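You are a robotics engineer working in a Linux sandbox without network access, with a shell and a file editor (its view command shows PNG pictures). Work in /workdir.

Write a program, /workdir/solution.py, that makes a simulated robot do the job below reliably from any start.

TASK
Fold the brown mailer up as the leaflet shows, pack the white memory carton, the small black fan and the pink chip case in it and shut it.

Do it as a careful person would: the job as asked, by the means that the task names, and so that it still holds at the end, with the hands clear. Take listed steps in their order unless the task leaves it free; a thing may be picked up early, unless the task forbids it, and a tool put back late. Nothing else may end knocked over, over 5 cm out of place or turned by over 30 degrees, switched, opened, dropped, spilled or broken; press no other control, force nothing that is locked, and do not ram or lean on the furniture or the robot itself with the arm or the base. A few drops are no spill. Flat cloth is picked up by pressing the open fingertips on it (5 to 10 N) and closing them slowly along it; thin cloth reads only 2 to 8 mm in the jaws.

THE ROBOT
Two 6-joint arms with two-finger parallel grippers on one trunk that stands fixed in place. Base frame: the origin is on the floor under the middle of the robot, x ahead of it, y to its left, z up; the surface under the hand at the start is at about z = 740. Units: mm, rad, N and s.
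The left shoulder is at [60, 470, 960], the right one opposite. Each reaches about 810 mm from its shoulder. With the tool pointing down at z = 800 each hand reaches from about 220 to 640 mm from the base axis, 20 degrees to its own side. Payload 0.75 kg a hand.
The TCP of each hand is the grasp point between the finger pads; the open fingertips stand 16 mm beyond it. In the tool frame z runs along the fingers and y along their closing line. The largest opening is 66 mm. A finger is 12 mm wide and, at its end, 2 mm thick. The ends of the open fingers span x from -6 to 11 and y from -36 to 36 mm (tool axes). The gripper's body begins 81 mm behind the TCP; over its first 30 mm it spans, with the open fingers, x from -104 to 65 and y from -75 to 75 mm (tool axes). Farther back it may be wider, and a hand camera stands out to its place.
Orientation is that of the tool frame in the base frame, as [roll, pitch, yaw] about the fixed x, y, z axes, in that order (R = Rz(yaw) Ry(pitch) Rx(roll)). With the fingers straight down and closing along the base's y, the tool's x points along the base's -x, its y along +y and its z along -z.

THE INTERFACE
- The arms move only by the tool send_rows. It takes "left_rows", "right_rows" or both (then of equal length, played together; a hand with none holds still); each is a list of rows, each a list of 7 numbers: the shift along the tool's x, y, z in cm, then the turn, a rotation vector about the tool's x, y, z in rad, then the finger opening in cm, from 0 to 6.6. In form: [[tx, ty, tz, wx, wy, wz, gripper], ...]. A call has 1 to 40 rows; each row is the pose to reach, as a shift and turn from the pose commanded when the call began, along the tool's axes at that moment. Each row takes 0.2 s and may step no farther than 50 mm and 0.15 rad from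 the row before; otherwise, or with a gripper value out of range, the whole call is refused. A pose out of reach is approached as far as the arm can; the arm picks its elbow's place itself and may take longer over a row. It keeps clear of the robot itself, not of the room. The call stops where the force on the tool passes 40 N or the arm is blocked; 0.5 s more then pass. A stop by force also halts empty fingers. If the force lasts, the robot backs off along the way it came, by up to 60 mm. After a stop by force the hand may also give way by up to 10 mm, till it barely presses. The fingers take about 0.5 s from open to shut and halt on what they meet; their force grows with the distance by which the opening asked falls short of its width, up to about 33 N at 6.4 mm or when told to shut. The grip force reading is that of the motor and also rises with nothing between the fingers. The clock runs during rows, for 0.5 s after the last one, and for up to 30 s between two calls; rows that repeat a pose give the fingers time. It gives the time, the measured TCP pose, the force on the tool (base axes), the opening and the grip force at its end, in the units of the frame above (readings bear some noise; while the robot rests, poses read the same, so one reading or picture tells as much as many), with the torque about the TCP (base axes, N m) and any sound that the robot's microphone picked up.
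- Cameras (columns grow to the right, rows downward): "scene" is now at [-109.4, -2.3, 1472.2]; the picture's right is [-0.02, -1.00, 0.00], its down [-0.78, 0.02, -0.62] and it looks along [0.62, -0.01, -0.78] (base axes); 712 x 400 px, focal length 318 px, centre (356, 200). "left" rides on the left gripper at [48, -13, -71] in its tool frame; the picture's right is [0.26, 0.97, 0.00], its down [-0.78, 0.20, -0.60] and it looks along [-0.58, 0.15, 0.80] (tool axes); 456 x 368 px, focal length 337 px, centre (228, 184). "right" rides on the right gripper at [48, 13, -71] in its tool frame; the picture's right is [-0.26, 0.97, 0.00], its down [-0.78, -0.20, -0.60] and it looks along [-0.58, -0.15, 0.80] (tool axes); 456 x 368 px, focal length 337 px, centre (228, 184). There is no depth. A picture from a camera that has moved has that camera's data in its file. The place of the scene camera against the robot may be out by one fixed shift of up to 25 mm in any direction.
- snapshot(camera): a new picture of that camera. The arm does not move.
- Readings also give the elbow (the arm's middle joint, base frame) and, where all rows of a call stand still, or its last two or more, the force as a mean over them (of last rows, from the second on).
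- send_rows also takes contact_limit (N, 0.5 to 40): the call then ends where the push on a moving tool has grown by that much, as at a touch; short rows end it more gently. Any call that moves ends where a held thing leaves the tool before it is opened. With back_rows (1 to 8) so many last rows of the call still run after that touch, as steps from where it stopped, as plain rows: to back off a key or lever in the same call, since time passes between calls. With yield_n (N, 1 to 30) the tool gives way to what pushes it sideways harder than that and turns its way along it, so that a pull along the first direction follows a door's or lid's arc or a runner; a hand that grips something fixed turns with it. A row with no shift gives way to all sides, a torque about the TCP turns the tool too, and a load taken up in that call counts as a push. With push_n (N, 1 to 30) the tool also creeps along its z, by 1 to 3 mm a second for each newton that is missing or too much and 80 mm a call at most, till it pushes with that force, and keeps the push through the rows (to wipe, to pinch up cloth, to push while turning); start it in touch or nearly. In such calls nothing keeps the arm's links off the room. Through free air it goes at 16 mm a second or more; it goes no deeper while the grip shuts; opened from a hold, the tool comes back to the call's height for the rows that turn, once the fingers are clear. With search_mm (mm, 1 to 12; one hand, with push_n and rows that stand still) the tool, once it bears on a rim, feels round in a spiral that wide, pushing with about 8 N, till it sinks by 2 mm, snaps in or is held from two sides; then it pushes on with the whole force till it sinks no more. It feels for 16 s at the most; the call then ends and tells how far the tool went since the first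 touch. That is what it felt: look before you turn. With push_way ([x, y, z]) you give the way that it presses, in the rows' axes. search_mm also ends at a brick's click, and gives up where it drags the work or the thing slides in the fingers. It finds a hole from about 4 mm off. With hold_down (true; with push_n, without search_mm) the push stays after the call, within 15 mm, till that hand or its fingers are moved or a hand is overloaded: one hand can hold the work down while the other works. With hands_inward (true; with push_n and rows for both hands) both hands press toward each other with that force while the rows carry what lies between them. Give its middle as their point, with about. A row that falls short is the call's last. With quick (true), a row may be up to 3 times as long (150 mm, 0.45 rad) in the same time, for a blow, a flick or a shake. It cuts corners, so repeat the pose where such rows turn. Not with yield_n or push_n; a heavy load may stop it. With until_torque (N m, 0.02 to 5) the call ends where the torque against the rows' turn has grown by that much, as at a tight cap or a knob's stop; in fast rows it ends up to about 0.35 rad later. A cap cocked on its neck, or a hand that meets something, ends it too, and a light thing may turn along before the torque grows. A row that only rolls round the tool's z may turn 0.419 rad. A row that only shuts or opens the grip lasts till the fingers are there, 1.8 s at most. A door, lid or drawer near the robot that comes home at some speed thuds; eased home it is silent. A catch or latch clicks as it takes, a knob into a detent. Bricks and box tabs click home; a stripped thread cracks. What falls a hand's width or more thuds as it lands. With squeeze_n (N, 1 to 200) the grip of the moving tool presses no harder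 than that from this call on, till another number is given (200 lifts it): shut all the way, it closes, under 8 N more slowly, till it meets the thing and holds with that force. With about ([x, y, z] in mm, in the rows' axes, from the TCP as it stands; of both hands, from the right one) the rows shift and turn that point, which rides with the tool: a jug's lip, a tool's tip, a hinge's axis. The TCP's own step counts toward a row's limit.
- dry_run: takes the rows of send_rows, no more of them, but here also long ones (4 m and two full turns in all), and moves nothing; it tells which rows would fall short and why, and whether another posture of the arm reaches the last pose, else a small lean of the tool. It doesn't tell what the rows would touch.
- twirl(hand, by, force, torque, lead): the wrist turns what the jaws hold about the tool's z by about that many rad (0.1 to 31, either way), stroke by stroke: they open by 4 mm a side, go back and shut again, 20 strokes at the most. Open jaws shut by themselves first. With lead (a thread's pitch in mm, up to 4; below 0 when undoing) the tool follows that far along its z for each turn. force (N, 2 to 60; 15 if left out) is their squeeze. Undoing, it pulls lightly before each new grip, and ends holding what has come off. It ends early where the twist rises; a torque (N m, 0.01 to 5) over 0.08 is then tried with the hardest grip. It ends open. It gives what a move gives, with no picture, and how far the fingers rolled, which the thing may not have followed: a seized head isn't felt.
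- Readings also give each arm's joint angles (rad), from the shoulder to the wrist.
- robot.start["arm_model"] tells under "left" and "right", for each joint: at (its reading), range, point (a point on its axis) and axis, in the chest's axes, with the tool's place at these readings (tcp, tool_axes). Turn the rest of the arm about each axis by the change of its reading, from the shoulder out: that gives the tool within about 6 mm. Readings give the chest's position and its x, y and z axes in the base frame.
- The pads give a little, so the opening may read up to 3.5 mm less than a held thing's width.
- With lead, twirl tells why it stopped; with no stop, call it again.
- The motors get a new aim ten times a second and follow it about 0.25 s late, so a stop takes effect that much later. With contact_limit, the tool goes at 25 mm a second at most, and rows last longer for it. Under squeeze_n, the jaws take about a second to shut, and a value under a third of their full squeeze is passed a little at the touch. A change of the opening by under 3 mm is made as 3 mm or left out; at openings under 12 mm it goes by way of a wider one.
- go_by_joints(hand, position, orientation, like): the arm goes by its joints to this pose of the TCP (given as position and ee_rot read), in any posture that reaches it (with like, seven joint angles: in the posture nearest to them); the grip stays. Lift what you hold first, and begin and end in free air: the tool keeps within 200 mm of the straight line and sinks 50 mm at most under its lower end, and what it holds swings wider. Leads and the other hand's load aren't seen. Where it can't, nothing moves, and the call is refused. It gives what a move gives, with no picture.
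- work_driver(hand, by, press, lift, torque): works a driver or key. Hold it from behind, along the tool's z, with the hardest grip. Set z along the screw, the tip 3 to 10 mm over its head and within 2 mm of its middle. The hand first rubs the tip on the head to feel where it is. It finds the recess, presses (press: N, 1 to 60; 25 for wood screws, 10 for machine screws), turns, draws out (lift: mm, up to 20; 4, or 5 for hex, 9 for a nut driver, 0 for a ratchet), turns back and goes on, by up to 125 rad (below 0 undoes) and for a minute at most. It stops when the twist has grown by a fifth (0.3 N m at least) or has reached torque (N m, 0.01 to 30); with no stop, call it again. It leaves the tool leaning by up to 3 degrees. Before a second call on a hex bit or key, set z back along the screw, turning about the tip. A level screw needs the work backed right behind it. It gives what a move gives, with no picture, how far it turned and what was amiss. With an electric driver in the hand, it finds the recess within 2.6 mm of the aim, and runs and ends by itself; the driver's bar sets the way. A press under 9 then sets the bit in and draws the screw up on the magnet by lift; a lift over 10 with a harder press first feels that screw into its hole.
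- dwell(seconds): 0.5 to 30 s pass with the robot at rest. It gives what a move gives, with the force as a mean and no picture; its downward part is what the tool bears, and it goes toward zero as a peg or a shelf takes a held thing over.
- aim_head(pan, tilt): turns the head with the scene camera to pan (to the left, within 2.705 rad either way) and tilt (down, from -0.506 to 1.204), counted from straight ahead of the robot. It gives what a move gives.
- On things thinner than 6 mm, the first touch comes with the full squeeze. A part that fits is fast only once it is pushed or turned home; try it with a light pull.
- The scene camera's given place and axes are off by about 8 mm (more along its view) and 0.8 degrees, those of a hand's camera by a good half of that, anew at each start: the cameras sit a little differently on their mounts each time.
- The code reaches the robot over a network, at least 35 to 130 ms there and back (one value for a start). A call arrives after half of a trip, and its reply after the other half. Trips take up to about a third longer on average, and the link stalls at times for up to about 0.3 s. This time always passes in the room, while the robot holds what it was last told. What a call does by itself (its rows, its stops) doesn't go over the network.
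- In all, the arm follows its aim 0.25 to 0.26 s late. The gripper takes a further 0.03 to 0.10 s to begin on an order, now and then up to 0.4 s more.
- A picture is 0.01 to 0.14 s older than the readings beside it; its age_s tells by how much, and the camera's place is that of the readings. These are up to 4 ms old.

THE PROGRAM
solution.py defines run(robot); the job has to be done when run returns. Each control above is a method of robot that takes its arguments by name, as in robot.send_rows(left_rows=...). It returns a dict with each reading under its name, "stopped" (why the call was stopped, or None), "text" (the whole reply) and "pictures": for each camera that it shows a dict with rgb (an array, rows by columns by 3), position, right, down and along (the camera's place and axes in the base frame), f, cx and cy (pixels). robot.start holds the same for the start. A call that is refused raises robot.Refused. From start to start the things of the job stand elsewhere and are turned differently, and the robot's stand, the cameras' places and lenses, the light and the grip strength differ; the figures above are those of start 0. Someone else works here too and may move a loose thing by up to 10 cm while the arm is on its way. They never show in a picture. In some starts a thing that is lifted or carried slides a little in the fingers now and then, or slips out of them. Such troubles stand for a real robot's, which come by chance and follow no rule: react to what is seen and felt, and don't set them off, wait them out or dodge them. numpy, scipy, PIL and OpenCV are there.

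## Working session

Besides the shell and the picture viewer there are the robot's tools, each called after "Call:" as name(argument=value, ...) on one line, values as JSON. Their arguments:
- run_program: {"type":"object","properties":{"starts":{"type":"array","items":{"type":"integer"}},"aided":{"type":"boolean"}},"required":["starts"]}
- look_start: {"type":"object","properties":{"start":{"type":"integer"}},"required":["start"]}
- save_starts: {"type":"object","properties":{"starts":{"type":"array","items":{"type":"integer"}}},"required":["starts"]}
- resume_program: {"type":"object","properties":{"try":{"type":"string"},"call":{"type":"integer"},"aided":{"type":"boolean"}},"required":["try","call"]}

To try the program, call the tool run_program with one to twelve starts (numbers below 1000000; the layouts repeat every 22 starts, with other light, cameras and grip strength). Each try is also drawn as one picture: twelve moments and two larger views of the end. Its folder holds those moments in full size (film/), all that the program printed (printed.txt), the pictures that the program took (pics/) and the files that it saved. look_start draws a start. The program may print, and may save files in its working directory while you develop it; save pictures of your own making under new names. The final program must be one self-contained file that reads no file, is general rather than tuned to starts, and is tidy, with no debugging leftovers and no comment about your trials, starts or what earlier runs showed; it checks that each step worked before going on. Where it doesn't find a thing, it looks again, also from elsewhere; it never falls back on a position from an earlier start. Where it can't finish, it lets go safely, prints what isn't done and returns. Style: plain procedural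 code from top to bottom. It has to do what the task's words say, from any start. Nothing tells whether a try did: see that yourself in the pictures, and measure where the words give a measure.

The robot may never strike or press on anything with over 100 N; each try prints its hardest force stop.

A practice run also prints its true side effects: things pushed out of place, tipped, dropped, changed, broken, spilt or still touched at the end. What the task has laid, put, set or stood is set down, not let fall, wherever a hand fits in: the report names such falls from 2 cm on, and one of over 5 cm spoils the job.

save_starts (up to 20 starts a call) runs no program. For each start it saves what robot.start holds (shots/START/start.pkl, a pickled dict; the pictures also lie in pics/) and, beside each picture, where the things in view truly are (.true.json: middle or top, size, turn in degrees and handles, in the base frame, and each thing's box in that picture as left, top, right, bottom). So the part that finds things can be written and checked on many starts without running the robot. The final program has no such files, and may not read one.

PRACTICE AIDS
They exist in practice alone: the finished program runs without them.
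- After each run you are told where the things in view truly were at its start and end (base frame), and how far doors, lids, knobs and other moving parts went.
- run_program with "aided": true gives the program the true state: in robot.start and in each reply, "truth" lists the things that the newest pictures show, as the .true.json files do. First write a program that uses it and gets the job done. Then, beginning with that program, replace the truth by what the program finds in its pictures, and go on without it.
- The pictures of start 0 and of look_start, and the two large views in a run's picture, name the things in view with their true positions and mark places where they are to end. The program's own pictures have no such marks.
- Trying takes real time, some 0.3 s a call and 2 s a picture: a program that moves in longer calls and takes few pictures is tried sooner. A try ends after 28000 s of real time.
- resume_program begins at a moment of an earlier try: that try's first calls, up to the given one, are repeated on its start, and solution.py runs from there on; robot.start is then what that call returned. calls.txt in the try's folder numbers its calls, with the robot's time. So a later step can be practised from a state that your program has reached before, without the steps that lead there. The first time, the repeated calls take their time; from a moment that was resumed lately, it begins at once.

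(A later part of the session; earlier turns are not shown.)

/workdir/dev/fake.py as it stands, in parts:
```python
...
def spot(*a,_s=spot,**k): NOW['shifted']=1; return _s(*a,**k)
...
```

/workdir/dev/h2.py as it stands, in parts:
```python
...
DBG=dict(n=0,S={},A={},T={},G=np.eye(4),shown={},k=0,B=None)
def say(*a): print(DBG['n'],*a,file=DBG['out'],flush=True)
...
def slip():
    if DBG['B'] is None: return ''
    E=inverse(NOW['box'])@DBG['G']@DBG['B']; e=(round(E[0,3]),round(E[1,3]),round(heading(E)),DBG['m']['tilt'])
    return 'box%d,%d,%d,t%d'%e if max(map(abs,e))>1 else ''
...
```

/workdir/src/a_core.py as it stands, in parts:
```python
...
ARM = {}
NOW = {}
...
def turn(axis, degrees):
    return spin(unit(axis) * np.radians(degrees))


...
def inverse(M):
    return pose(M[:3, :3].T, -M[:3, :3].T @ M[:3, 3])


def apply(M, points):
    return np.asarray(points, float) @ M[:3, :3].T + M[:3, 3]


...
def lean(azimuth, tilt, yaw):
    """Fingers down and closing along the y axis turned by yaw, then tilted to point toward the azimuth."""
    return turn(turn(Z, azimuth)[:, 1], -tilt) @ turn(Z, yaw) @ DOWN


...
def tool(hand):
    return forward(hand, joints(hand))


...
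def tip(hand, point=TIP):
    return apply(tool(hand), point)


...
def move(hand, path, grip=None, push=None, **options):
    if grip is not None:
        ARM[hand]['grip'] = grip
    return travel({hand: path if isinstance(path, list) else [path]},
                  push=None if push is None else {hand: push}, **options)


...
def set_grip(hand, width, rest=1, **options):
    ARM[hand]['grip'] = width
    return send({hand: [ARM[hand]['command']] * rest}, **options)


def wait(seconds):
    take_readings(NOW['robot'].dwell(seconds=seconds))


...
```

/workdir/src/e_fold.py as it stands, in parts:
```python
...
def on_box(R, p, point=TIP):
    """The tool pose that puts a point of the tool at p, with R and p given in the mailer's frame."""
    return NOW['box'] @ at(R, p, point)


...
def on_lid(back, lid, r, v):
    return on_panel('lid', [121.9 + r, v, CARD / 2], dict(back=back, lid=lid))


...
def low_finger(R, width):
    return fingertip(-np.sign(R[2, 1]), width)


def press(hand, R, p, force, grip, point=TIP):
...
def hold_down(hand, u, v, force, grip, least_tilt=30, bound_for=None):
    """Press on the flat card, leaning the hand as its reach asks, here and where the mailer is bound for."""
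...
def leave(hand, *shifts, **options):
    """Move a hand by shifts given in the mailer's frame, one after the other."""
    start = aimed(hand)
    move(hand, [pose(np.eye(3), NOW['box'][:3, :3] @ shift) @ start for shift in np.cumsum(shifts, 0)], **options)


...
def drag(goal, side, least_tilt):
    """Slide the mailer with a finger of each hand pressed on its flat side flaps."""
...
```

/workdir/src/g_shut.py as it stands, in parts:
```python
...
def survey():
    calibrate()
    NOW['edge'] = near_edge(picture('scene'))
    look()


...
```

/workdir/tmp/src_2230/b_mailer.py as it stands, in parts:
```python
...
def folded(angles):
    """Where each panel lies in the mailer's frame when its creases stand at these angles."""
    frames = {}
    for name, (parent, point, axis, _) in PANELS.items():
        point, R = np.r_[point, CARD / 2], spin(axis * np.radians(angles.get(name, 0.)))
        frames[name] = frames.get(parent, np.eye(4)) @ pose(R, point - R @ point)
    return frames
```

```bash
cd /workdir; cat src/b_mailer.py src/d_look.py
```

```text
# ---------------------------------------------------------------- the mailer
# Its frame: origin under the middle of the base, u (x) toward the lid, v (y) to the left.

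CARD = 2.6


def mirrored(half):
    return half + [(u, -v) for u, v in half[::-1]]


def mailer_panels():
    """For each panel: its parent, a point and the axis of its crease, and its outline in the flat blank."""
    panels = {
        'base': (None, (0, 0), X, mirrored([(-59, 98.2), (59, 98.2)])),
        'front': ('base', (-59, 0), Y, mirrored(
            [(-111.5, 3), (-114.5, 7.5), (-122, 10.5), (-122, 95.5), (-59, 95.5)])),
        'back': ('base', (59, 0), -Y, mirrored([(59, 95.5), (121.9, 95.5)])),
        'lid': ('back', (121.9, 0), -Y, mirrored([(121.9, 87.6), (236.1, 87.6)])),
        'tuck': ('lid', (236.1, 0), -Y, mirrored(
            [(236.1, 82.5), (273, 82.5), (283, 79.7), (290.7, 72.3), (293.7, 61.5)]))}
    ear = [(62.3, 95.5), (62.3, 149.8), (104, 149.8), (119, 123), (119, 95.5)]
    sides = {
        'front ear': ('front', 95, [(-u, v) for u, v in ear[::-1]]),
        'back ear': ('back', 95, ear),
        'wing': ('lid', 87.3, [(124.8, 87.6), (129.2, 104.6), (144.8, 122.7), (172.4, 141), (211.3, 141), (229.5, 87.6)]),
        'outer': ('base', 98.25, [(-60.5, 98.2), (-60.5, 161.4), (60.5, 161.4), (60.5, 98.2)]),
        'top': ('outer', 161.4, [(-56.5, 161.4), (-56.5, 168.1), (56.5, 168.1), (56.5, 161.4)]),
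        'inner': ('top', 168.1, [(-56.5, 168.1), (-53.2, 229.2), (-42, 229.2), (-40, 231.6), (-22, 231.6), (-20, 229.2),
                                 (20, 229.2), (22, 231.6), (40, 231.6), (42, 229.2), (53.2, 229.2), (56.5, 168.1)])}
    for side, sign in SIDES.items():
        for name, (parent, v, outline) in sides.items():
            panels[side + ' ' + name] = (parent if parent in panels else side + ' ' + parent, (0, sign * v), sign * X,
                                         [(a, sign * b) for a, b in outline[::sign]])
    return panels


PANELS = mailer_panels()
CREASES = list(PANELS)[1:]
OUTLINES = {name: np.c_[outline, np.full(len(outline), CARD / 2)] for name, (_, _, _, outline) in PANELS.items()}


def folded(angles):
    """Where each panel lies in the mailer's frame when its creases stand at these angles."""
    frames = {}
    for name, (parent, point, axis, _) in PANELS.items():
        point, R = np.r_[point, CARD / 2], spin(axis * np.radians(angles.get(name, 0.)))
        frames[name] = frames.get(parent, np.eye(4)) @ pose(R, point - R @ point)
    return frames

# ---------------------------------------------------------------- following the mailer

RIMS = {name: dashes(np.r_[outline, outline[:1]], 6) for name, outline in OUTLINES.items()}


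def drawn(view, box, angles):
    """For each pixel, the number of the panel that shows there, or 0."""
    labels = np.zeros(view['light'].shape, np.uint8)
    shapes = [apply(box @ frame, OUTLINES[name]) for name, frame in folded(angles).items()]
    depths = [np.linalg.norm(shape.mean(0) - view['eye'][:3, 3]) + 20 * ('ear' in name) for name, shape in zip(PANELS, shapes)]
    for number in np.argsort(depths)[::-1]:
        cv2.fillPoly(labels, [(8 * project(view, view['eye'], shapes[number])).astype(np.int32)], int(number) + 1, shift=3)
    return labels


def agreement(views, box, angles):
    """The area (mm2) of card that a shape covers, less what it covers of the table and of unevenly lit card."""
    total = 0
    for view in views:
        labels = drawn(view, box, angles)
        shown = labels > 0
        labels, card, shade = labels[shown], view['card'][shown], np.log(view['light'][shown] + 5)
        weight = np.maximum(card, 0)
        means = np.bincount(labels, shade * weight) / (np.bincount(labels, weight) + 1e-9)
        pixel = np.linalg.norm((view['eye'] - box)[:3, 3]) / view['f']
        total += (card - weight * np.minimum(1.5 * abs(shade - means[labels]), .8)).sum() * pixel ** 2
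    return total


def scan_creases(views, box, angles, likely, names, turns):
    """Try each of these creases at other angles, keeping the best."""
    for name in sorted(names, key=CREASES.index):
        trials = [{**angles, name: angles[name] + turned} for turned in turns]
        if name == 'back':
            trials += [{**trial, 'lid': angles['lid'] - turned} for trial, turned in zip(trials, turns)]
        trials = [trial for trial in trials if trial[name] <= max(angles[name], 150 if name == 'back' else 106)]
        angles = max(trials, key=lambda trial: agreement(views, box, trial) - 4 * abs(trial[name] - likely[name]))
    return angles


def silhouette(view, box, angles):
    """The pieces of each panel's rim that show against the background, all running the same way round."""
    labels, rims = drawn(view, box, angles), {}
    for number, (name, frame) in enumerate(folded(angles).items(), 1):
        C = inverse(box @ frame) @ view['eye']
        pieces = np.r_[RIMS[name], RIMS[name][:, ::-1]]
        uv = project(view, C, pieces)
        normal = (uv[:, 1] - uv[:, 0])[:, ::-1] * [-1, 1]
        normal /= np.linalg.norm(normal, axis=1)[:, None] + 1e-9
        inside, outside = (map_coordinates(labels, (uv[:, 0] + k * normal).T[::-1], order=0, cval=99) for k in (-1.5, 2.5))
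        outward = np.sign(((project(view, C, pieces + Z) - uv)[:, 0] * normal).sum(1))
        rims[name] = (pieces + outward[:, None, None] * Z * CARD / 2)[(inside == number) & (outside == 0)]
    return rims


def fit_mailer(views, box, angles, likely, doubtful, radii):
    """Lay the mailer's silhouette on the card's edges, by its pose and all its creases."""
    def unpack(x):
        return box @ pose(turn(Z, x[2]), [x[0], x[1], 0]), dict(zip(CREASES, middle + x[3:]))

    def model(x):
        moved, bent = unpack(x)
        frames = folded(bent)
        return [project(view, inverse(moved) @ view['eye'], np.concatenate([apply(frames[name], rim[name]) for name in PANELS]))
                for view, rim in zip(views, rims)]

    def search(view):
        warmth = view['tint'] * view['light']
        return lambda pieces, radius: find_edges(warmth, abs(view['card']), pieces, radius * (1 + (view['camera'] in HANDS)), 8)
    rims = [silhouette(view, box, angles) for view in views]
    middle = np.array([(angles if name in doubtful else likely)[name] for name in CREASES])
    spread = np.r_[20, 20, 6, [6 if name in doubtful else 1.2 for name in CREASES]]
    start = np.r_[0, 0, 0, [angles[name] for name in CREASES] - middle]
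    return unpack(fit(model, [*map(search, views)], spread, radii, start)[0])


def bare_table(view, box, angles):
    """The area (mm2) that shows as table in a band just within the mailer's outline."""
    pixel = np.linalg.norm((view['eye'] - box)[:3, 3]) / view['f']
    within = cv2.distanceTransform((drawn(view, box, angles) > 0).astype(np.uint8), cv2.DIST_L2, 3) * pixel
    return ((view['card'] < -.5) & (abs(within - 10) < 5)).sum() * pixel ** 2


def fit_from(views, likely, doubtful):
    """The mailer's pose and creases that fit the pictures best, starting from likely angles."""
    box = NOW['box']
    for reach, turned in ((128, 36), (24, 6)):
        found = match_mailer(views[-1], box[:3, 3], reach, heading(box) + np.arange(-turned, turned + 1, 3), likely)[0]
        box = max((box, found), key=lambda box: agreement(views, box, likely))
    box, angles = fit_mailer(views, box, likely, likely, doubtful, (8, 5))
    for turns, radii in ((range(-90, 91, 6), (5, 3)), (range(-6, 7, 2), (3, 2))):
        box, angles = fit_mailer(views, box, scan_creases(views, box, angles, likely, doubtful, turns), likely, doubtful, radii)
    return box, angles


def track(views, expected, doubtful):
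    """Find the mailer in the pictures, be its creases as expected, as before or halfway; False if nothing fits."""
    changes = {name: likely - angle(name) for name, likely in expected.items()}
    fits = []
    for share in (1, .5, 0) if any(abs(change) > 30 for change in changes.values()) else (1,):
        likely = {name: angle(name) + share * changes.get(name, 0) for name in CREASES}
        box, angles = fit_from(views, likely, doubtful)
        if np.mean([bare_table(view, box, angles) for view in views]) < 600:
            fits.append((agreement(views, box, angles) + 400 * share, box, angles))
    if fits:
        _, NOW['box'], NOW['angles'] = max(fits, key=lambda entry: entry[0])
    return bool(fits)


def look(holder=None, **expected):
    """Bring the mailer's pose and its creases up to date; the creases just worked on come with their likely angles."""
    expected = {name.replace('_', ' '): angle for name, angle in expected.items()}
    free = [hand for hand in HANDS if hand != holder]
    for attempt in attempts('the mailer does not look as it should'):
        for hand in free:
            park(hand, (80, 30, 130)[attempt])
        views = [picture(camera) for camera in (*free, 'scene')]
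        if track(views, expected, CREASES if attempt == 2 else list(expected)):
            chart_obstacles(views[-1])
            return


def in_place():
    """Whether the scene camera still shows the mailer where it was."""
    return bare_table(picture('scene'), NOW['box'], NOW['angles']) < 400


def angle(name):
    return NOW['angles'][name]


# ---------------------------------------------------------------- room on the table

CHART = dict(corner=np.array([0., -600]), size=(225, 325), pitch=4.)


def chart_obstacles(scene):
    """Keep a map of the distance to the blue things on the table: the board and the cloth."""
    chart = from_above(scene, scene['tint'] < -.18, z=TABLE + 8, **CHART)
    _, patches, sizes, _ = cv2.connectedComponentsWithStats((chart > .5).astype(np.uint8))
    chart = (patches > 0) & (sizes[patches, cv2.CC_STAT_AREA] > 200)
    NOW['blue'] = NOW.get('blue', chart) | chart
    NOW['room'] = cv2.distanceTransform((~NOW['blue']).astype(np.uint8), cv2.DIST_L2, 5) * CHART['pitch']


def near_edge(scene):
    """How far ahead of the robot the table is seen to begin."""
    lit = from_above(scene, scene['bright'], (150, -150), (70, 130), 3, TABLE).mean(0)
    return 150 + 3 * np.flatnonzero(np.r_[0, lit] < .5)[-1]


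def spot(x, y, yaw, turns=(0,), nearer=(0, -10), **wrists):
    """The pose nearest to the wished one to which the mailer slides freely, and at which the wrists reach their work."""
    frames = folded(NOW['angles'])
    points = np.concatenate([apply(frames[name], RIMS[name][:, 0]) for name in PANELS])
    points = points[points[:, 2] < 30]
    margin = np.where(points[:, 1] > 0, 25, 8)
    here = np.r_[NOW['box'][:2, 3], heading(NOW['box'])]

    def room(where):
        cells = (apply(on_table(*where), points)[:, :2] - CHART['corner']) / CHART['pitch']
        return map_coordinates(NOW['room'], cells.T[::-1], order=1, mode='nearest')

    def cost(shift):
        goal = np.add((x, y, yaw), shift)
        crowding = sum(np.maximum(margin * share - room(here + (goal - here) * share), 0).sum() for share in (.4, .7, 1))
        overreach = sum(max(0, np.linalg.norm(apply(on_table(*goal), wrist) - ARM[hand]['points'][1]) - 582)
                        for hand, wrist in wrists.items())
        return np.abs(shift) @ [4, 1, 4] + 3 * crowding + 100 * overreach
    shifts = [(dx, dy, turned) for dx in (10, *nearer) for dy in range(-64, 121, 8) for turned in turns]
    return on_table(*np.add((x, y, yaw), min(shifts, key=cost)))
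```

```bash
cd /workdir; cat src/f_pack.py src/g_shut.py; cat dev/e28.py; cat dev/mk.py
```

```text
# ---------------------------------------------------------------- packing

ITEMS = {
    'memory carton': dict(size=(92, 40, 17), colour=(205, 203, 195), label=(47, 31), print=(95, 115, 165), place=-39),
    'fan': dict(size=(50, 50, 16), colour=(48, 48, 48), label=(15, 15), print=(200, 195, 180), place=32),
    'chip case': dict(size=(61, 41, 16), colour=(205, 126, 146), label=(43, 24), print=(165, 155, 143), place=-5.5)}
ON_BOARD, ON_TABLE, IN_MAILER = (8, (105, 133, 152)), (0, (175, 175, 172)), (CARD, (120, 92, 66))
HUES = np.array([[.3, .3, .3], [3, -3, 0], [.8, .8, -1.6]]).T
HAND_BODY = np.array([(x, y, z) for x, half in ((-104, 28), (-34, 75), (24, 75), (63, 28))
                      for y in (-half, half) for z in (-78, -135)])


def match_top(view, item, ground, near, reach, yaws, pitch):
    """The score (1 at best), place and turn at which an item's top, with a little ground round it, fits a picture best."""
    half = int(np.hypot(*item['size'][:2]) / 2 / pitch) + 3
    corner = np.asarray(near[:2]) - reach - half * pitch
    chart = from_above(view, view['rgb'] @ HUES, corner, [int(2 * reach / pitch) + 2 * half + 1] * 2, pitch,
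                       TABLE + ground[0] + item['size'][2], cv2.BORDER_REPLICATE)
    grid, found = np.dstack(np.mgrid[-half:half + 1, -half:half + 1][::-1]) * pitch, []
    for yaw in yaws:
        def within(size, margin=0):
            beyond = (abs(grid @ turn(Z, yaw)[:2, :2]) - np.divide(size[:2], 2)).max(2, keepdims=True)
            return np.clip((margin - beyond) / pitch + .5, 0, 1)
        top, label = within(item['size']), within(item['label'])
        template = ((1 - top) * ground[1] + (top - label) * item['colour'] + label * item['print']) @ HUES
        weight = np.float32(within(item['size'], 6) > .5)
        template = np.float32(weight * (template - (weight * template).sum((0, 1)) / weight.sum()))
        sums = [cv2.matchTemplate(layer, weight, cv2.TM_CCORR) for layer in (*cv2.split(chart), (chart ** 2).sum(2))]
        spread = sums[3] - sum(total ** 2 for total in sums[:3]) / weight.sum() + 600 * weight.sum()
        scores = cv2.matchTemplate(chart, template, cv2.TM_CCORR) / np.sqrt(spread * (template ** 2).sum())
        _, score, _, cell = cv2.minMaxLoc(scores)
        found.append((score, *(corner + (np.array(cell) + half) * pitch), yaw))
    return max(found)


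def match_item(view, name, near, reach, grounds=(ON_BOARD, ON_TABLE)):
    """An item's pose (at its bottom) within reach of a point, on the ground that fits best, and its score."""
    found = []
    for ground in grounds:
        _, x, y, yaw = match_top(view, ITEMS[name], ground, near, reach, range(0, 180, 10), 3.)
        found.append((*match_top(view, ITEMS[name], ground, (x, y), 5, yaw + np.arange(-7.5, 8, 1.5), .8), ground[0]))
    score, x, y, yaw, height = max(found)
    return pose(turn(Z, yaw), [x, y, TABLE + height]), score


def sightings(name):
    """Where an item seems to lie, and how surely: to the scene camera, then to the right hand's from several places."""
    for _ in attempts('the %s is not to be found' % name, 2):
        stand_back()
        yield match_item(picture('scene'), name, [450, -250], 290)
        for y in (-330, -130, 30):
            swing('right', facing('right', [300, y, 1070], [430, y, TABLE]), grip=66, rest=2)
            yield match_item(picture('right'), name, [430, y], 200)


def way_into_box(name, grip):
    """The right hand's poses from beside the mailer to an item's place in it."""
    place = ITEMS[name]['place']
    return [NOW['box'] @ pose(turn(Z, yaw), p) @ grip
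            for yaw, p in ((-32, [-50, -200, 84]), (0, [3, place, 84]), (0, [3, place, CARD]))]


def choose_grip(name, item):
    """Of the ways to take an item across its width, the one that the arm follows best: the item's turn and the grip."""
    def strain(path):
        body = apply(path[-1], HAND_BODY)
        crowding = np.minimum(PLATE[0] - body[:, 0], PLATE[1] + 15 - body[:, 2]).max()
        return posture_for('right', path)[1] + max(0, crowding) / 2
    length, width, _ = ITEMS[name]['size']
    choices = []
    for tilt in (8, 13, 18, 23):
        grip = at(lean(0, tilt, 180), [0, 0, 6 + tilt / 12])
        setting_down = strain(way_into_box(name, grip))
        for turned in range(0, 360, 90 if length == width else 180):
            taking = item @ pose(turn(Z, turned), np.zeros(3)) @ grip
            detour = abs(heading(inverse(NOW['box']) @ item @ pose(turn(Z, turned), np.zeros(3))))
            choices.append((setting_down + strain([raised(taking, 80), taking]) + tilt / 20 + detour / 200, turned, grip))
    return min(choices, key=lambda choice: choice[0])[1:]


def close_in(name, item):
    """Bring the hand's camera over an item, following it if it is moved; gives its pose and the grip, or None."""
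    period = 90 if name == 'fan' else 180
    for _ in range(4):
        turned, grip = choose_grip(name, item)
        item = item @ pose(turn(Z, turned), np.zeros(3))
        hover = item @ grip @ pose(np.eye(3), [14, 0, -60])
        swing('right', raised(hover, 25), [item @ grip], grip=66, squeeze_n=200)
        place('right', hover, tolerance=3, rest=2)
        seen, score = match_item(picture('right'), name, item[:3, 3], 130)
        if score < .52:
            break
        twist = (heading(seen) - heading(item) + period / 2) % period - period / 2
        moved = np.linalg.norm((seen - item)[:2, 3])
        item = pose(turn(Z, heading(item) + twist), seen[:3, 3])
        if moved < 20 and abs(twist) < 20:
            return item, grip
        lift_clear('right')
    lift_clear('right')


def pick(name):
    """Shut the right hand on an item; gives the grip."""
    for item, score in sightings(name):
        found = close_in(name, item) if score > .42 else None
        if found:
            item, grip = found
            place('right', raised(item @ grip, 22), tolerance=1.5, grip=min(66, ITEMS[name]['size'][1] + 20))
            place('right', item @ grip, tolerance=1.5, tries=2, step=10)
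            set_grip('right', 0, rest=3)
            NOW['taken from'] = item @ grip
            return grip


def lift_clear(hand):
    low = TABLE + 110 - tip(hand)[2]
    if low > 0:
        lift(hand, low)


def make_room():
    """Open the fingers between the carton and the fan, to leave a gap for the chip case."""
    R = lean(0, 18, 180)
    place('right', [on_box(R, [6, -5.5, 80]), on_box(R, [6, -5.5, 30])], grip=0, tolerance=1.5)
    place('right', on_box(R, [6, -5.5, 10]), tolerance=1.5, tries=2, step=10)
    unload('right')
    for width in (20, 32, 42):
        set_grip('right', width, rest=2)
    set_grip('right', 24, rest=2)
    lift('right', 80, step=15)


def set_down(goal):
    place('right', raised(goal, 24), tolerance=1.5, step=15)
    move('right', goal, step=6, push=-2 * Z)
    unload('right')
    set_grip('right', min(66, ARM['right']['width'] + 6), rest=3)
    lift('right', 18, step=4, rest=0)
    lift('right', 67, step=15)


def lies_inside(name, grip):
    """Whether the right hand's camera sees an item in the mailer."""
    over = NOW['box'] @ pose(np.eye(3), [8, 0, 95]) @ grip
    swing('right', way_into_box(name, grip)[0], [over], grip=66)
    move('right', over, rest=2)
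    item, score = match_item(picture('right'), name, NOW['box'][:3, 3], 70, [IN_MAILER])
    return score > .5 and (abs(apply(inverse(NOW['box']), item[:3, 3])[:2]) < [45, 80]).all()


def pack(name):
    def held():
        return holds('right', ITEMS[name]['size'][1] - 6, ITEMS[name]['size'][1] + 4)
    for _ in attempts('the %s does not stay in the fingers' % name, 5):
        grip, near_mailer = pick(name), False
        if held():
            lift('right', 70, step=15)
        if held():
            swing('right', way_into_box(name, grip)[0], way_into_box(name, grip)[1:])
        if held() and not in_place():
            look('right')
        if held():
            near_mailer = True
            move('right', way_into_box(name, grip)[1], step=20)
        if held():
            set_down(way_into_box(name, grip)[2])
            return
        set_grip('right', 66, rest=2)
        lift_clear('right')
        if near_mailer and lies_inside(name, grip):
            return


def let_go_of_wall(hand):
    set_grip(hand, 30, rest=2)
    leave(hand, [0, 0, 85], [-20, 80 * SIDES[hand], 40])


def take_wall(hand):
    R, v = lean(0, 0, 180), 94 * SIDES[hand]
    for _ in attempts('the %s wall does not stay in the fingers' % hand):
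        swing(hand, on_box(R, [-10, v * 1.6, 130]), [on_box(R, [0, v, 40])], grip=34, squeeze_n=200)
        place(hand, [on_box(R, [0, v, 100]), on_box(R, [0, v, 75])], tolerance=2)
        move(hand, on_box(R, [0, v, 38]), step=12)
        set_grip(hand, 0, rest=3)
        if holds(hand, 5, 12):
            return
        let_go_of_wall(hand)
        look()


def pack_all():
    let_go_of_wall('right')
    park('right')
    carry('left', 360, 80, 44, 3, right=[-78, 36, 206])
    let_go_of_wall('left')
    look(front=87, back=88, lid=-12)
    pack('memory carton')
    pack('fan')
    make_room()
    pack('chip case')
    look()

# ---------------------------------------------------------------- the wings, the tuck and the lid

def tuck_grip(lid, tuck, v, yaw, sideways=0, depth=22):
    """The pose of a hand that pinches the tuck, leaning sideways toward the side that it is not on."""
    point = on_panel('tuck', [236.1 + depth, v, CARD / 2], dict(back=88, lid=lid, tuck=tuck))
    return on_box(turn(Y, 2 - lid - tuck) @ lean(yaw, sideways, yaw), point)


def take_tuck(hand):
    """Pinch the tuck with the hand leaning aside, and hold the lid upright by it."""
    def holding(lid):
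        return tuck_grip(lid, 0, 45 * SIDES[hand], -90 * SIDES[hand], 45, 25)
    for _ in attempts('the tuck does not stay in the fingers'):
        grip = holding(angle('back') + angle('lid') - 88)
        swing(hand, backed(grip, 75), [holding(0)], grip=66, squeeze_n=200)
        place(hand, grip, tolerance=3)
        set_grip(hand, 0, rest=3)
        if holds(hand):
            move(hand, holding(0), step=10, push=-5 * Z)
            return
        let_go_of_tuck(hand)


def let_go_of_tuck(hand):
    set_grip(hand, 66, rest=2)
    move(hand, backed(aimed(hand), 80))
    look(lid=-10)


def fold_wing(hand, holder):
    """Sweep a wing far round with closed fingers, while the other hand holds the lid."""
    s, name = SIDES[hand], hand + ' wing'
    R = lean(-80 * s, 70, -80 * s)

    def behind(wing, out=36, gap=6):
        return on_box(R, on_panel(name, [190, s * (87.3 + out), CARD / 2 - gap], {'back': 88, name: wing}))
    for attempt in attempts('the %s wing does not stay in' % hand):
        start, end = min(angle(name), 0) - 5, 157 + 4 * attempt
        swing(hand, behind(start, 110, 25), [behind(-20), behind(end)], grip=0, squeeze_n=200)
        place(hand, behind(start, gap=18), tolerance=3)
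        move(hand, [behind(wing) for wing in (*range(0, 141, 20), 150, end)], step=12)
        wait(10)
        move(hand, [behind(wing, gap=10) for wing in (140, 120, 100, 80, 60)] + [behind(50, 110, 15)], step=20)
        look(holder, lid=0, **{name: 90})
        if angle(name) > 83 - 4 * attempt:
            return


def hold_wall():
    """Nudge the mailer with the right fingertips to know where its wall is, then press on its top, clear of the wing."""
    corner = [-1.7, 0, 16]

    def fingertips(v, z):
        return on_box(lean(90, 70, 90), [0, v, z], corner)
    swing('right', fingertips(-160, 110), [fingertips(-93, 58)], grip=56, squeeze_n=200)
    place('right', [fingertips(-125, 66), fingertips(-112, 59)], tolerance=2)
    move('right', fingertips(-93, 59), step=3, rest=2)
    NOW['box'] = NOW['box'] @ pose(np.eye(3), Y * (apply(inverse(NOW['box']), tip('right', corner))[1] + 99.6))
    move('right', [fingertips(-106, 60), fingertips(-106, 88)], step=10)
    place('right', fingertips(-93.5, 83), step=6)
    move('right', fingertips(-93.5, 74), step=4, push=-7 * Z)


def leave_wall():
    leave('right', [0, -6, 16], [0, -100, 50])


def fold_tuck():
    """Pinch the tuck, fold it over, and bring the lid forward with it."""
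    def path(*stages):
        return [tuck_grip(lid, tuck, 30, -90) for lid, tuck in stages]
    lid = angle('back') + angle('lid') - 88
    way_in = [tuck_grip(lid, max(angle('tuck'), -lid), 30, -90, sideways) for sideways in (40, 0)]
    swing('left', backed(way_in[0], 85), way_in + path((-20, 108), (34, 54)), grip=56, squeeze_n=200)
    place('left', way_in, tolerance=3, step=20)
    set_grip('left', 0, rest=3)
    if holds('left'):
        move('left', path((-3, 15), (-5, 30), (-8, 50), (-12, 70), (-16, 90), (-20, 108)), step=12, push=-2 * Z)
        move('left', path((-10, 98), (5, 83), (20, 68), (34, 54)), step=12, push=-2 * Z)
    set_grip('left', 40, rest=3)
    move('left', backed(aimed('left'), 45))
    lift('left', 75)
    look('right', lid=6, tuck=54)


def steer_lid():
    """The front fingertip steers the tuck in behind the front wall; the rear one presses the lid down."""
    def on_tuck(lid, tuck, tilt, high=0):
        point = on_panel('tuck', [236.1 + 30, 35, 0], dict(back=90, lid=lid, tuck=tuck))
        return on_box(turn(Y, -tilt) @ lean(0, 0, -90), point + high * Z, fingertip(-1, 56))

    def on_top(lid, tilt, width):
        point = on_panel('lid', [121.9 + 62, 35, 0], dict(back=90, lid=lid))
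        return on_box(turn(Y, -tilt) @ lean(0, 0, -90), point, fingertip(1, width + 2))
    lid, tuck = angle('back') + angle('lid') - 90, angle('tuck')
    stages = ((lid, tuck, 0), (16, tuck + 16, 0), (28, 90, 0), (40, 108, 0), (50, 115, 5), (60, 115, 10), (68, 115, 15))
    path = [on_tuck(max(lid, stage), max(tuck, bend), tilt) for stage, bend, tilt in stages]
    swing('left', on_tuck(lid, tuck, 10, 42), path, grip=54, squeeze_n=200)
    place('left', on_tuck(lid, tuck, 0, 10), tolerance=2)
    move('left', path, step=8)
    if (tip('left') - apply(path[-1], TIP))[2] < 5.5:
        move('left', on_top(69, 12, 54), step=8)
        move('left', on_top(70, 0, 66), grip=66, step=8)
        move('left', [on_top(lid, 0, 66) for lid in (78, 85, 91)], step=5, push=-4 * Z, rest=3)
        lift('left', 70)
    else:
        move('left', [*path[-2::-1], on_tuck(lid, tuck, 10, 42)], step=15)


def press_lid(force):
    """Press the lid down near its front edge."""
    top = on_panel('lid', [215, 0, 0], NOW['angles'])
    R = lean(-55, 20, -55)
    swing('left', on_box(R, top + 65 * Z), [on_box(R, [top[0], 0, 64])], grip=50, squeeze_n=200)
    move('left', [on_box(R, top + 8 * Z), on_box(R, [top[0], 0, 64])], step=8, push=-force * Z, rest=4)
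    lift('left', 70)


def shut():
    take_wall('left')
    carry('left', 360, 85, -5, 3)
    let_go_of_wall('left')
    look()
    take_tuck('right')
    fold_wing('left', 'right')
    let_go_of_tuck('right')
    take_tuck('left')
    fold_wing('right', 'left')
    carry('left', 408, 96, 0)
    let_go_of_tuck('left')
    for attempt in attempts('the lid does not shut', 5):
        if angle('back') + angle('lid') > 155 and angle('tuck') > 80:
            press_lid(10 + 2 * attempt)
        else:
            hold_wall()
            if angle('tuck') < 35:
                fold_tuck()
            if angle('tuck') >= 35:
                steer_lid()
            leave_wall()
        look(lid=90, tuck=90, back=90)
        if angle('back') + angle('lid') > 177.5 and angle('tuck') > 75:
            return


# ---------------------------------------------------------------- the job

def let_go():
    """Put back an item that is still held, open both hands and draw them clear."""
    if ARM['right']['grip'] == 0 and holds('right', 30, 56) and 'taken from' in NOW:
        lift_clear('right')
        swing('right', raised(NOW['taken from'], 80))
        set_down(NOW['taken from'])
    for hand in HANDS:
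        set_grip(hand, min(66, ARM[hand]['width'] + 24), rest=3, squeeze_n=200)
        move(hand, backed(tool(hand), 70))
        lift_clear(hand)
    stand_back()


def survey():
    calibrate()
    NOW['edge'] = near_edge(picture('scene'))
    look()


def run(robot):
    connect(robot, robot.start)
    steps = [(survey, 'finding the mailer'), (fold_walls, 'folding the front and back walls'),
             (fold_sides, 'folding the side walls'), (pack_all, 'packing'), (shut, 'shutting the lid')]
    for done, (step, _) in enumerate(steps):
        try:
            step()
        except (GiveUp, robot.Refused) as trouble:
            print('Stopped: %s. Not done: %s.' % (trouble, ', '.join(name for _, name in steps[done:])))
            with suppress(GiveUp, robot.Refused):
                let_go()
            return
    print('The mailer is folded, packed and shut.')
def do_job():
    survey()
    drag(spot(max(285, NOW['edge'] + 20), 140, -3, (10, 5, 0, -5, -10), (0, -10, -20), left=[294, 135, 266]), 122, 0)
    hold_down('right', 62, -34, 15, 66, 41)
    for k in range(2):
        crack_lid()
        say('TRIAL',k,'-> %.1f'%DBG['A'].get('lid',0),slip())
        if angle('lid')>=6: break
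# mk.py [aid=track,item] [extra files] [@run_start:call]: build solution.py (dev) = src/* + harness
import sys,pickle,glob,base64
S=None; AID=[]; src=''.join(open(f).read()+'\n' for f in sorted(glob.glob('/workdir/src/*.py')))+open('/workdir/dev/h2.py').read()
for a in sys.argv[1:]:
    if a[0]=='@':
        r,n=a[1:].split(':'); S=(int(n),pickle.load(open(f'/workdir/runs/{r}/states.pkl','rb'))[int(n)])
    elif a.startswith('aid='): AID=a[4:].split(',')
    else: src+=open(f'/workdir/dev/{a}.py').read()+'\n'
open('/workdir/solution.py','w').write(src+'AID=%r\nimport base64\nSTATE=pickle.loads(base64.b64decode(%r))\n'%(AID,base64.b64encode(pickle.dumps(S))))
```

```bash
cd /workdir; cat dev/h2.py; cat o s; W=170 ./o 073_start1 0 200 | tail -32; W=170 ./o 073_start3 0 200 | tail -24
```

```text
# ======== dev harness 2: logs every move, keeps the looks; AID says which parts use the truth
import pickle, sys, time, os, traceback
np.set_printoptions(precision=1,suppress=True,linewidth=220)
DBG=dict(n=0,S={},A={},T={},G=np.eye(4),shown={},k=0,B=None)
def say(*a): print(DBG['n'],*a,file=DBG['out'],flush=True)
def mine(n):
    n=n[13:].replace(' wall top',' top').replace(' wall','').replace(' flap','').replace('lid wing','wing'); return n
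def short(n):
    w=n.split(); return {'front':'fw','back':'bw','lid':'lid','tuck':'tk'}.get(n) or w[0][0].upper()+w[1][0]
def note(r):
    for t in r.get('truth') or []:
        if 'now' in t and t['name'].startswith('brown'): DBG['A'][mine(t['name'])]=t['now']
        elif t['name']=='brown mailer': DBG['B']=pose(turn(Z,t['yaw']+90),[t['centre'][0],t['centre'][1],740]); DBG['m']=t
        else: DBG['T'][t['name']]=t
class Spy:
    def __init__(s,r): s.r=r; s.start=r.start; s.Refused=r.Refused
    def __getattr__(s,k):
        def f(**kw):
            keep(); r=getattr(s.r,k)(**kw); DBG['n']+=1; note(r)
            if k=='snapshot': DBG['shot']=r['pictures'][kw['camera']]
            if r.get('stopped') or 'short' in r['text']: say('STOP',where(),str(r.get('stopped'))[:90],[l[40:170] for l in r['text'].split('\n') if 'short' in l])
            for l in r['text'].split('\n'):
                if 'heard' in l: say('HEARD',l[-60:])
            return r
        return f
def keep(): DBG['S'][DBG['n']]=pickle.dumps((ARM,{k:v for k,v in NOW.items() if k not in('robot','reply','room','blue')},SEATS,DBG['G']))
def where():
    f=sys._getframe(1)
    while f and f.f_code.co_name in('where','f','send','travel','move','place','lift','leave','set_grip','swing','wait','st','press','unload','carry','look','track','picture','match_item','sightings','attempts','<listcomp>'): f=f.f_back
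    return '%s:%d'%(f.f_code.co_name,f.f_lineno-f.f_code.co_firstlineno)
def delta():
    d={k:v for k,v in DBG['A'].items() if abs(v-DBG['shown'].get(k,0))>=2.5}; DBG['shown'].update(d)
    return ' '.join('%s=%.0f'%(short(k),v) for k,v in d.items())
def slip():
    if DBG['B'] is None: return ''
    E=inverse(NOW['box'])@DBG['G']@DBG['B']; e=(round(E[0,3]),round(E[1,3]),round(heading(E)),DBG['m']['tilt'])
    return 'box%d,%d,%d,t%d'%e if max(map(abs,e))>1 else ''
def st(h,tag=''):
    if 'box' not in NOW: return
    B=NOW['box']; r=NOW['reply']
    say(where()+tag,h[0],'%.0f,%.0f,%.0f'%tuple(apply(inverse(B),tip(h))),'g%.1f/%.0f'%(r[h+'_gripper_width'],r[h+'_grasp_force']),'F%.0f,%.0f,%.0f'%tuple(np.array(r[h+'_force'])@B[:3,:3]),delta(),slip())
def send(commands,*a,_f=send,**o):
    r=_f(commands,*a,**o); DBG['h']=list(commands)[0]; w=where()
    quiet=sys._getframe(1).f_code.co_name=='travel' and 'place' in [sys._getframe(k).f_code.co_name for k in (2,3)]
    if not quiet and (not w.startswith(('park','stand_back','calib')) or delta_pending()): st(DBG['h'])
    return r
def delta_pending(): return any(abs(v-DBG['shown'].get(k,0))>=2.5 for k,v in DBG['A'].items())
def place(hand,path,_f=place,**o):
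    r=_f(hand,path,**o); st(hand,'e%.1f'%r); return r
def wait(seconds,_f=wait): _f(seconds); st(DBG['h'],'w')
def picture(camera,_f=picture):
    v=_f(camera); s=dict(DBG['shot']); s['rgb']=cv2.imencode('.png',s['rgb'])[1]; v['shot']=s; return v
def dump(kind,views,**k):
    DBG['k']+=1
    pickle.dump(dict(kind=kind,where=where(),n=DBG['n'],shots=[(v['camera'],v['shot']) for v in views],ARM=ARM,SEATS=SEATS,box=NOW.get('box'),angles=dict(NOW.get('angles',{})),
        true_box=None if DBG['B'] is None else DBG['G']@DBG['B'],true_angles=dict(DBG['A']),things=DBG['T'],G=DBG['G'],tilt=DBG.get('m',{}).get('tilt'),**k),open('look%03d.pkl'%DBG['k'],'wb'))
def calibrate(_f=calibrate):
    _f()
    if DBG['B'] is not None: DBG['G']=NOW['box']@inverse(DBG['B'])
    say('CAL t',NOW['reply']['t'],NOW['box'][:2,3],round(heading(NOW['box']),1),'G',None if DBG['B'] is None else ((NOW['box']-DBG['B'])[:2,3],round(heading(DBG['G']),1)),*[np.degrees(ARM[h]['offset']) for h in HANDS])
def track(views,expected,doubtful,*a,_f=track,**k):
    dump('look',views,doubtful=doubtful,expected=expected); before=slip(); r=True; t=time.time()
    if 'track' in AID: NOW['box']=DBG['G']@DBG['B']; NOW['angles'].update(DBG['A'])
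    else: r=_f(views,expected,doubtful,*a,**k)
    err=' '.join('%s%+.0f'%(short(n),angle(n)-v) for n,v in DBG['A'].items() if abs(angle(n)-v)>4)
    say('LOOK',DBG['k'],where(),'t%.0f'%NOW['reply']['t'],'(%.0f,%.0f,%.0f)'%(*NOW['box'][:2,3],heading(NOW['box'])),'was',before,' '.join('%s=%.0f'%(short(n),angle(n)) for n in doubtful),'| err',slip(),err,r,'%.0fs'%(time.time()-t)); return r
def true_item(name):
    t=[t for k,t in DBG['T'].items() if name in k]
    return DBG['G']@pose(turn(Z,t[0]['yaw']),[*t[0]['centre'][:2],t[0]['foot_top_z'][0]]) if t else None
def match_item(view,name,near,reach,*a,_f=match_item):
    dump('item',[view],name=name,near=near,reach=reach); T=true_item(name)
    M,s=(T,1) if 'item' in AID else _f(view,name,near,reach,*a)
    say('ITEM',DBG['k'],where(),name,M[:3,3],round(heading(M)),'%.2f'%s,'err',None if T is None else ((M-T)[:3,3],round((heading(M)-heading(T)+45)%90-45))); return M,s
def pack(name,_f=pack):
    _f(name); v=picture('right'); dump('packed',[v],name=name)
    if DBG['B'] is not None: say('PACKED',*['%s %s %.0f t%s'%(n[0],(inverse(DBG['G']@DBG['B'])@true_item(n))[:3,3],heading(inverse(DBG['G']@DBG['B'])@true_item(n)),[t['tilt'] for k,t in DBG['T'].items() if n in k][0]) for n in ITEMS if true_item(n) is not None])
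def let_go(_f=let_go):
    e=sys.exc_info(); say('GIVEUP',e[1],[f.name for f in traceback.extract_tb(e[2])][1:]); _f()
def run(robot,_f=globals().get('run')):
    DBG['out']=open('out.txt','w'); note(robot.start); robot=Spy(robot)
    try:
        if STATE:
            DBG['n']=STATE[0]; a,n,s,DBG['G']=pickle.loads(STATE[1]); ARM.update(a); NOW.update(n); SEATS.update(s); NOW['robot']=robot; NOW['reply']=robot.start
            if 'left_position' in robot.start: take_readings(robot.start)
            chart_obstacles(picture('scene')); resume()
        elif 'do_job' in globals(): connect(robot,robot.start); do_job()
        else: _f(robot)
    except GiveUp as e: say('GIVEUP',e,[f.name for f in traceback.extract_tb(sys.exc_info()[2])][1:]); print('GIVEUP',e)
    finally:
        say('END t',NOW['reply']['t'],' '.join('%s=%.0f'%(short(k),v) for k,v in DBG['A'].items())); keep(); pickle.dump(DBG['S'],open('states.pkl','wb'))
#!/bin/bash
# o RUN_startN [from call] [to call]
cut -c1-${W:-150} /workdir/runs/$1/out.txt | awk -v a=${2:-0} -v b=${3:-99999} '$1>=a && $1<=b' | grep -vE "${X:-hold_down}"
#!/bin/bash
# s RUN [tail lines]: short view of all starts of a run
for d in $(ls -d /workdir/runs/${1}*); do echo "== ${d##*/}"; grep -E "${P:-STOP|PACKED|HEARD|DONE}" $d/out.txt | sed 's/stopped in row//;s/the force on the tool passed its limit at 40 N.*/40N/;s/ar as the arm can: //' | cut -c1-${W:-130} | head -${H:-10}; tail -${2:-2} $d/out.txt | cut -c1-${W:-170}; done
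34 CAL t 85.5 [336.5 184.4] 27.3 G (array([ 2.5, -4.6]), np.float64(-0.7)) [ 1.3  0.1 -0.  -0.9 -2.2  1.4] [-0.5  0.4 -0.3 -1.4  2.3  1.8]
40 LOOK 1 survey:3 t95 (337,184,27) was   | err   True 1s
50 drag:13 l 25,70,2 g0.0/26 F-1,11,12  box-56,-26,-24,t0
51 drag:14 l 25,69,70 g0.0/26 F-0,-0,-5  box-58,-26,-24,t0
56 LOOK 2 drag:16 t123 (298,135,3) was box12,-5,6,t0  | err   True 1s
65 drag:13 l 36,127,2 g0.0/24 F-4,-1,5  box-10,7,-7,t0
66 drag:14 l 36,128,70 g0.0/24 F-0,-1,-6  box-11,8,-7,t0
71 LOOK 3 drag:16 t148 (287,141,-4) was box1,2,-1,t0  | err   True 1s
76 crack_lid:3 l 194,103,64 g65.9/0 F-8,4,2  
77 crack_lid:3e0.8 l 194,104,9 g65.9/0 F1,-1,3  
78 crack_lid:3 l 194,104,2 g65.6/0 F-5,3,11  
79 crack_lid:3 l 194,104,2 g65.9/0 F-7,3,1  
80 crack_lid:4 l 200,107,3 g36.3/2 F4,2,0  box-2,-2,1,t0
81 crack_lid:6 l 164,105,71 g31.7/0 F12,-4,-4  box-3,-3,1,t0
82 crack_lid:8 l 163,104,106 g31.7/0 F-0,1,-5  box-3,-3,1,t0
85 LOOK 4 crack_lid:9 t184 (284,139,-3) was box-3,-3,1,t0 lid=-1 bw=1 | err   True 1s
85 TRIAL 0 -> 0.0 
86 crack_lid:3 l 196,104,64 g65.6/0 F-9,4,2  
87 crack_lid:3e0.9 l 194,104,8 g65.6/0 F0,1,3  
88 crack_lid:3 l 193,104,2 g65.3/0 F-6,5,11  
89 crack_lid:3 l 194,104,2 g65.6/0 F-3,1,2  
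90 crack_lid:4 l 202,108,3 g35.8/3 F5,2,0  box-2,-1,1,t0
91 crack_lid:6 l 163,105,71 g31.8/0 F12,-4,-3  box-4,-2,2,t0
92 crack_lid:8 l 162,103,106 g31.8/0 F-0,1,-4  box-4,-2,2,t0
95 LOOK 5 crack_lid:9 t213 (280,137,-1) was box-4,-2,2,t0 lid=-1 bw=1 | err   True 1s
95 TRIAL 1 -> 0.7 
95 END t 213.4 fw=0 Ro=0 Rf=0 bw=-0 Lf=0 Lo=0 Rt=0 Rb=0 Lt=0 Lb=0 Ri=-0 Li=-0 Lw=0 lid=1 tk=-0 Rw=0
34 CAL t 84.8 [407.3 189.9] 0.1 G (array([ 0.3, -3.1]), np.float64(0.1)) [-1.7 -0.3  0.3  5.6 -0.5  2. ] [ 0.8  0.4 -0.2 -3.2  0.8 -0.2]
40 LOOK 1 survey:3 t95 (408,191,0) was   | err   True 1s
51 drag:13 l -86,72,3 g0.0/17 F8,-2,4  box-112,-47,-2,t0
52 drag:14 l -86,71,74 g0.0/17 F-2,1,-5  box-114,-48,-3,t0
57 LOOK 2 drag:16 t124 (294,142,-3) was box9,3,0,t0  | err   True 1s
62 crack_lid:3 l 195,104,64 g65.8/0 F-8,3,1  
64 crack_lid:3e0.3 l 194,104,8 g65.8/0 F-8,5,1  
65 crack_lid:3 l 197,102,2 g65.3/0 F-11,7,7  box-1,-2,0,t0
66 crack_lid:3 l 195,103,2 g65.8/1 F-5,2,0  box-1,-2,0,t0
67 crack_lid:4 l 199,107,2 g37.1/2 F3,2,-0  box-3,-3,1,t0
68 crack_lid:6 l 163,105,72 g32.2/0 F12,-5,-3  box-5,-4,2,t0
69 crack_lid:8 l 163,104,108 g32.2/0 F-0,0,-5  box-5,-4,2,t0
72 LOOK 3 crack_lid:9 t161 (288,138,-1) was box-5,-4,2,t0 lid=1 bw=-0 | err   True 1s
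72 TRIAL 0 -> 0.6 
73 crack_lid:3 l 195,104,63 g65.9/0 F-8,5,1  
75 crack_lid:3e0.6 l 195,104,8 g65.9/0 F-7,3,2  
76 crack_lid:3 l 196,105,2 g65.0/0 F-11,5,12  
77 crack_lid:3 l 196,105,2 g65.3/0 F-1,-1,6  
78 crack_lid:4 l 200,106,3 g44.8/11 F7,-1,4  
79 crack_lid:6 l 168,112,74 g33.8/2 F15,-1,-1 Lw=9 lid=43 box-4,-2,2,t0
80 crack_lid:8 l 164,104,108 g33.0/0 F1,0,-4 Lw=-0 lid=14 box-4,-2,2,t0
83 LOOK 4 crack_lid:9 t194 (284,136,1) was box-4,-2,2,t0 lid=15 bw=-0 | err   True 1s
83 TRIAL 1 -> 14.5 
83 END t 194.4 fw=0 Ro=0 Rf=0 bw=-0 Rt=0 Lf=0 Lo=0 Rb=0 Ri=-0 Lb=0 Lt=0 Li=0 Lw=-0 lid=14 Rw=0 tk=-0
```

```bash
cd /workdir; cat > dev/e29.py <<'EOF'
def rel(R,tag):
    F=DBG['G']@DBG['B']@folded(DBG['A'])['left wing']; w=ARM['left']['width']
    P=apply(inverse(F),tip('left',low_finger(R,w)))-[220.8,113,0]; n=turn(Z,19)[:,0]
    H=apply(inverse(F),tip('left',low_finger(R,-w)))
    T=tool('left'); tl=np.degrees(np.arcsin(-(NOW['box'][:3,:3]@n)@T[:3,2]))
    r=NOW['reply']
    say('REL',tag,'lid%.1f w%.1f b%.1f'%(DBG['A'].get('lid',0),DBG['A'].get('left wing',0),DBG['A'].get('back',0)),'out%.1f up%.1f al%.1f hi%.1f tilt%.1f'%(P@n,P[2],P@turn(Z,19)[:,1],H[2],tl),'g%.1f/%.1f'%(w,r['left_grasp_force']),slip())
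def trial(tag,tilt,close,sq,down,inward,co=1.):
    say('TRIAL',tag,tilt,close,sq,down,inward)
    R=lean(199,tilt,109); n=turn(Z,19)[:,0]; E=np.array([220.8,113,0])
    press('left',R,E+5*n-3*Z,2,66,low_finger(R,66)); rel(R,'land')
    w=close if close else 52
    goal=on_box(R,E+(5-inward)*n-(33-w/2)*n-3*Z,low_finger(R,w))
    move('left',goal,grip=close,push=-down*Z,step=3,rest=3,squeeze_n=sq); rel(R,'shut')
    r0=98.9+(5-inward-(33-w/2))*n[0]; v0=113+(5-inward-(33-w/2))*n[1]
    for a in (0,2,4,7,10,13):
        Rk=lean(199,tilt+co*a,109)
        move('left',on_box(Rk,on_lid(0,a,r0,v0)-Z,low_finger(R,w)),step=4,rest=0); rel(R,'a%d'%a)
    wait(4); rel(R,'wait')
    move('left',on_box(R,on_lid(0,2,r0,v0)-Z,low_finger(R,w)),step=4,rest=0)
    set_grip('left',66,rest=2,squeeze_n=200); leave('left',[12,4,0],[0,0,60])
    NOW['box']=DBG['G']@DBG['B']
def do_job():
    survey()
    drag(spot(max(285, NOW['edge'] + 20), 140, -3, (10, 5, 0, -5, -10), (0, -10, -20), left=[294, 135, 266]), 122, 0)
    hold_down('right', 62, -34, 15, 66, 41)
    trial('A',4,36,12,2,0)
    trial('B',6,40,16,7,3)
    trial('C',4,66,200,2,16)
    trial('D',6,0,4,3,0)
    trial('E',14,40,16,5,3)
    trial('F',6,40,16,7,3,0.)
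EOF
python3 dev/mk.py e29
```

```text
(no output)
```

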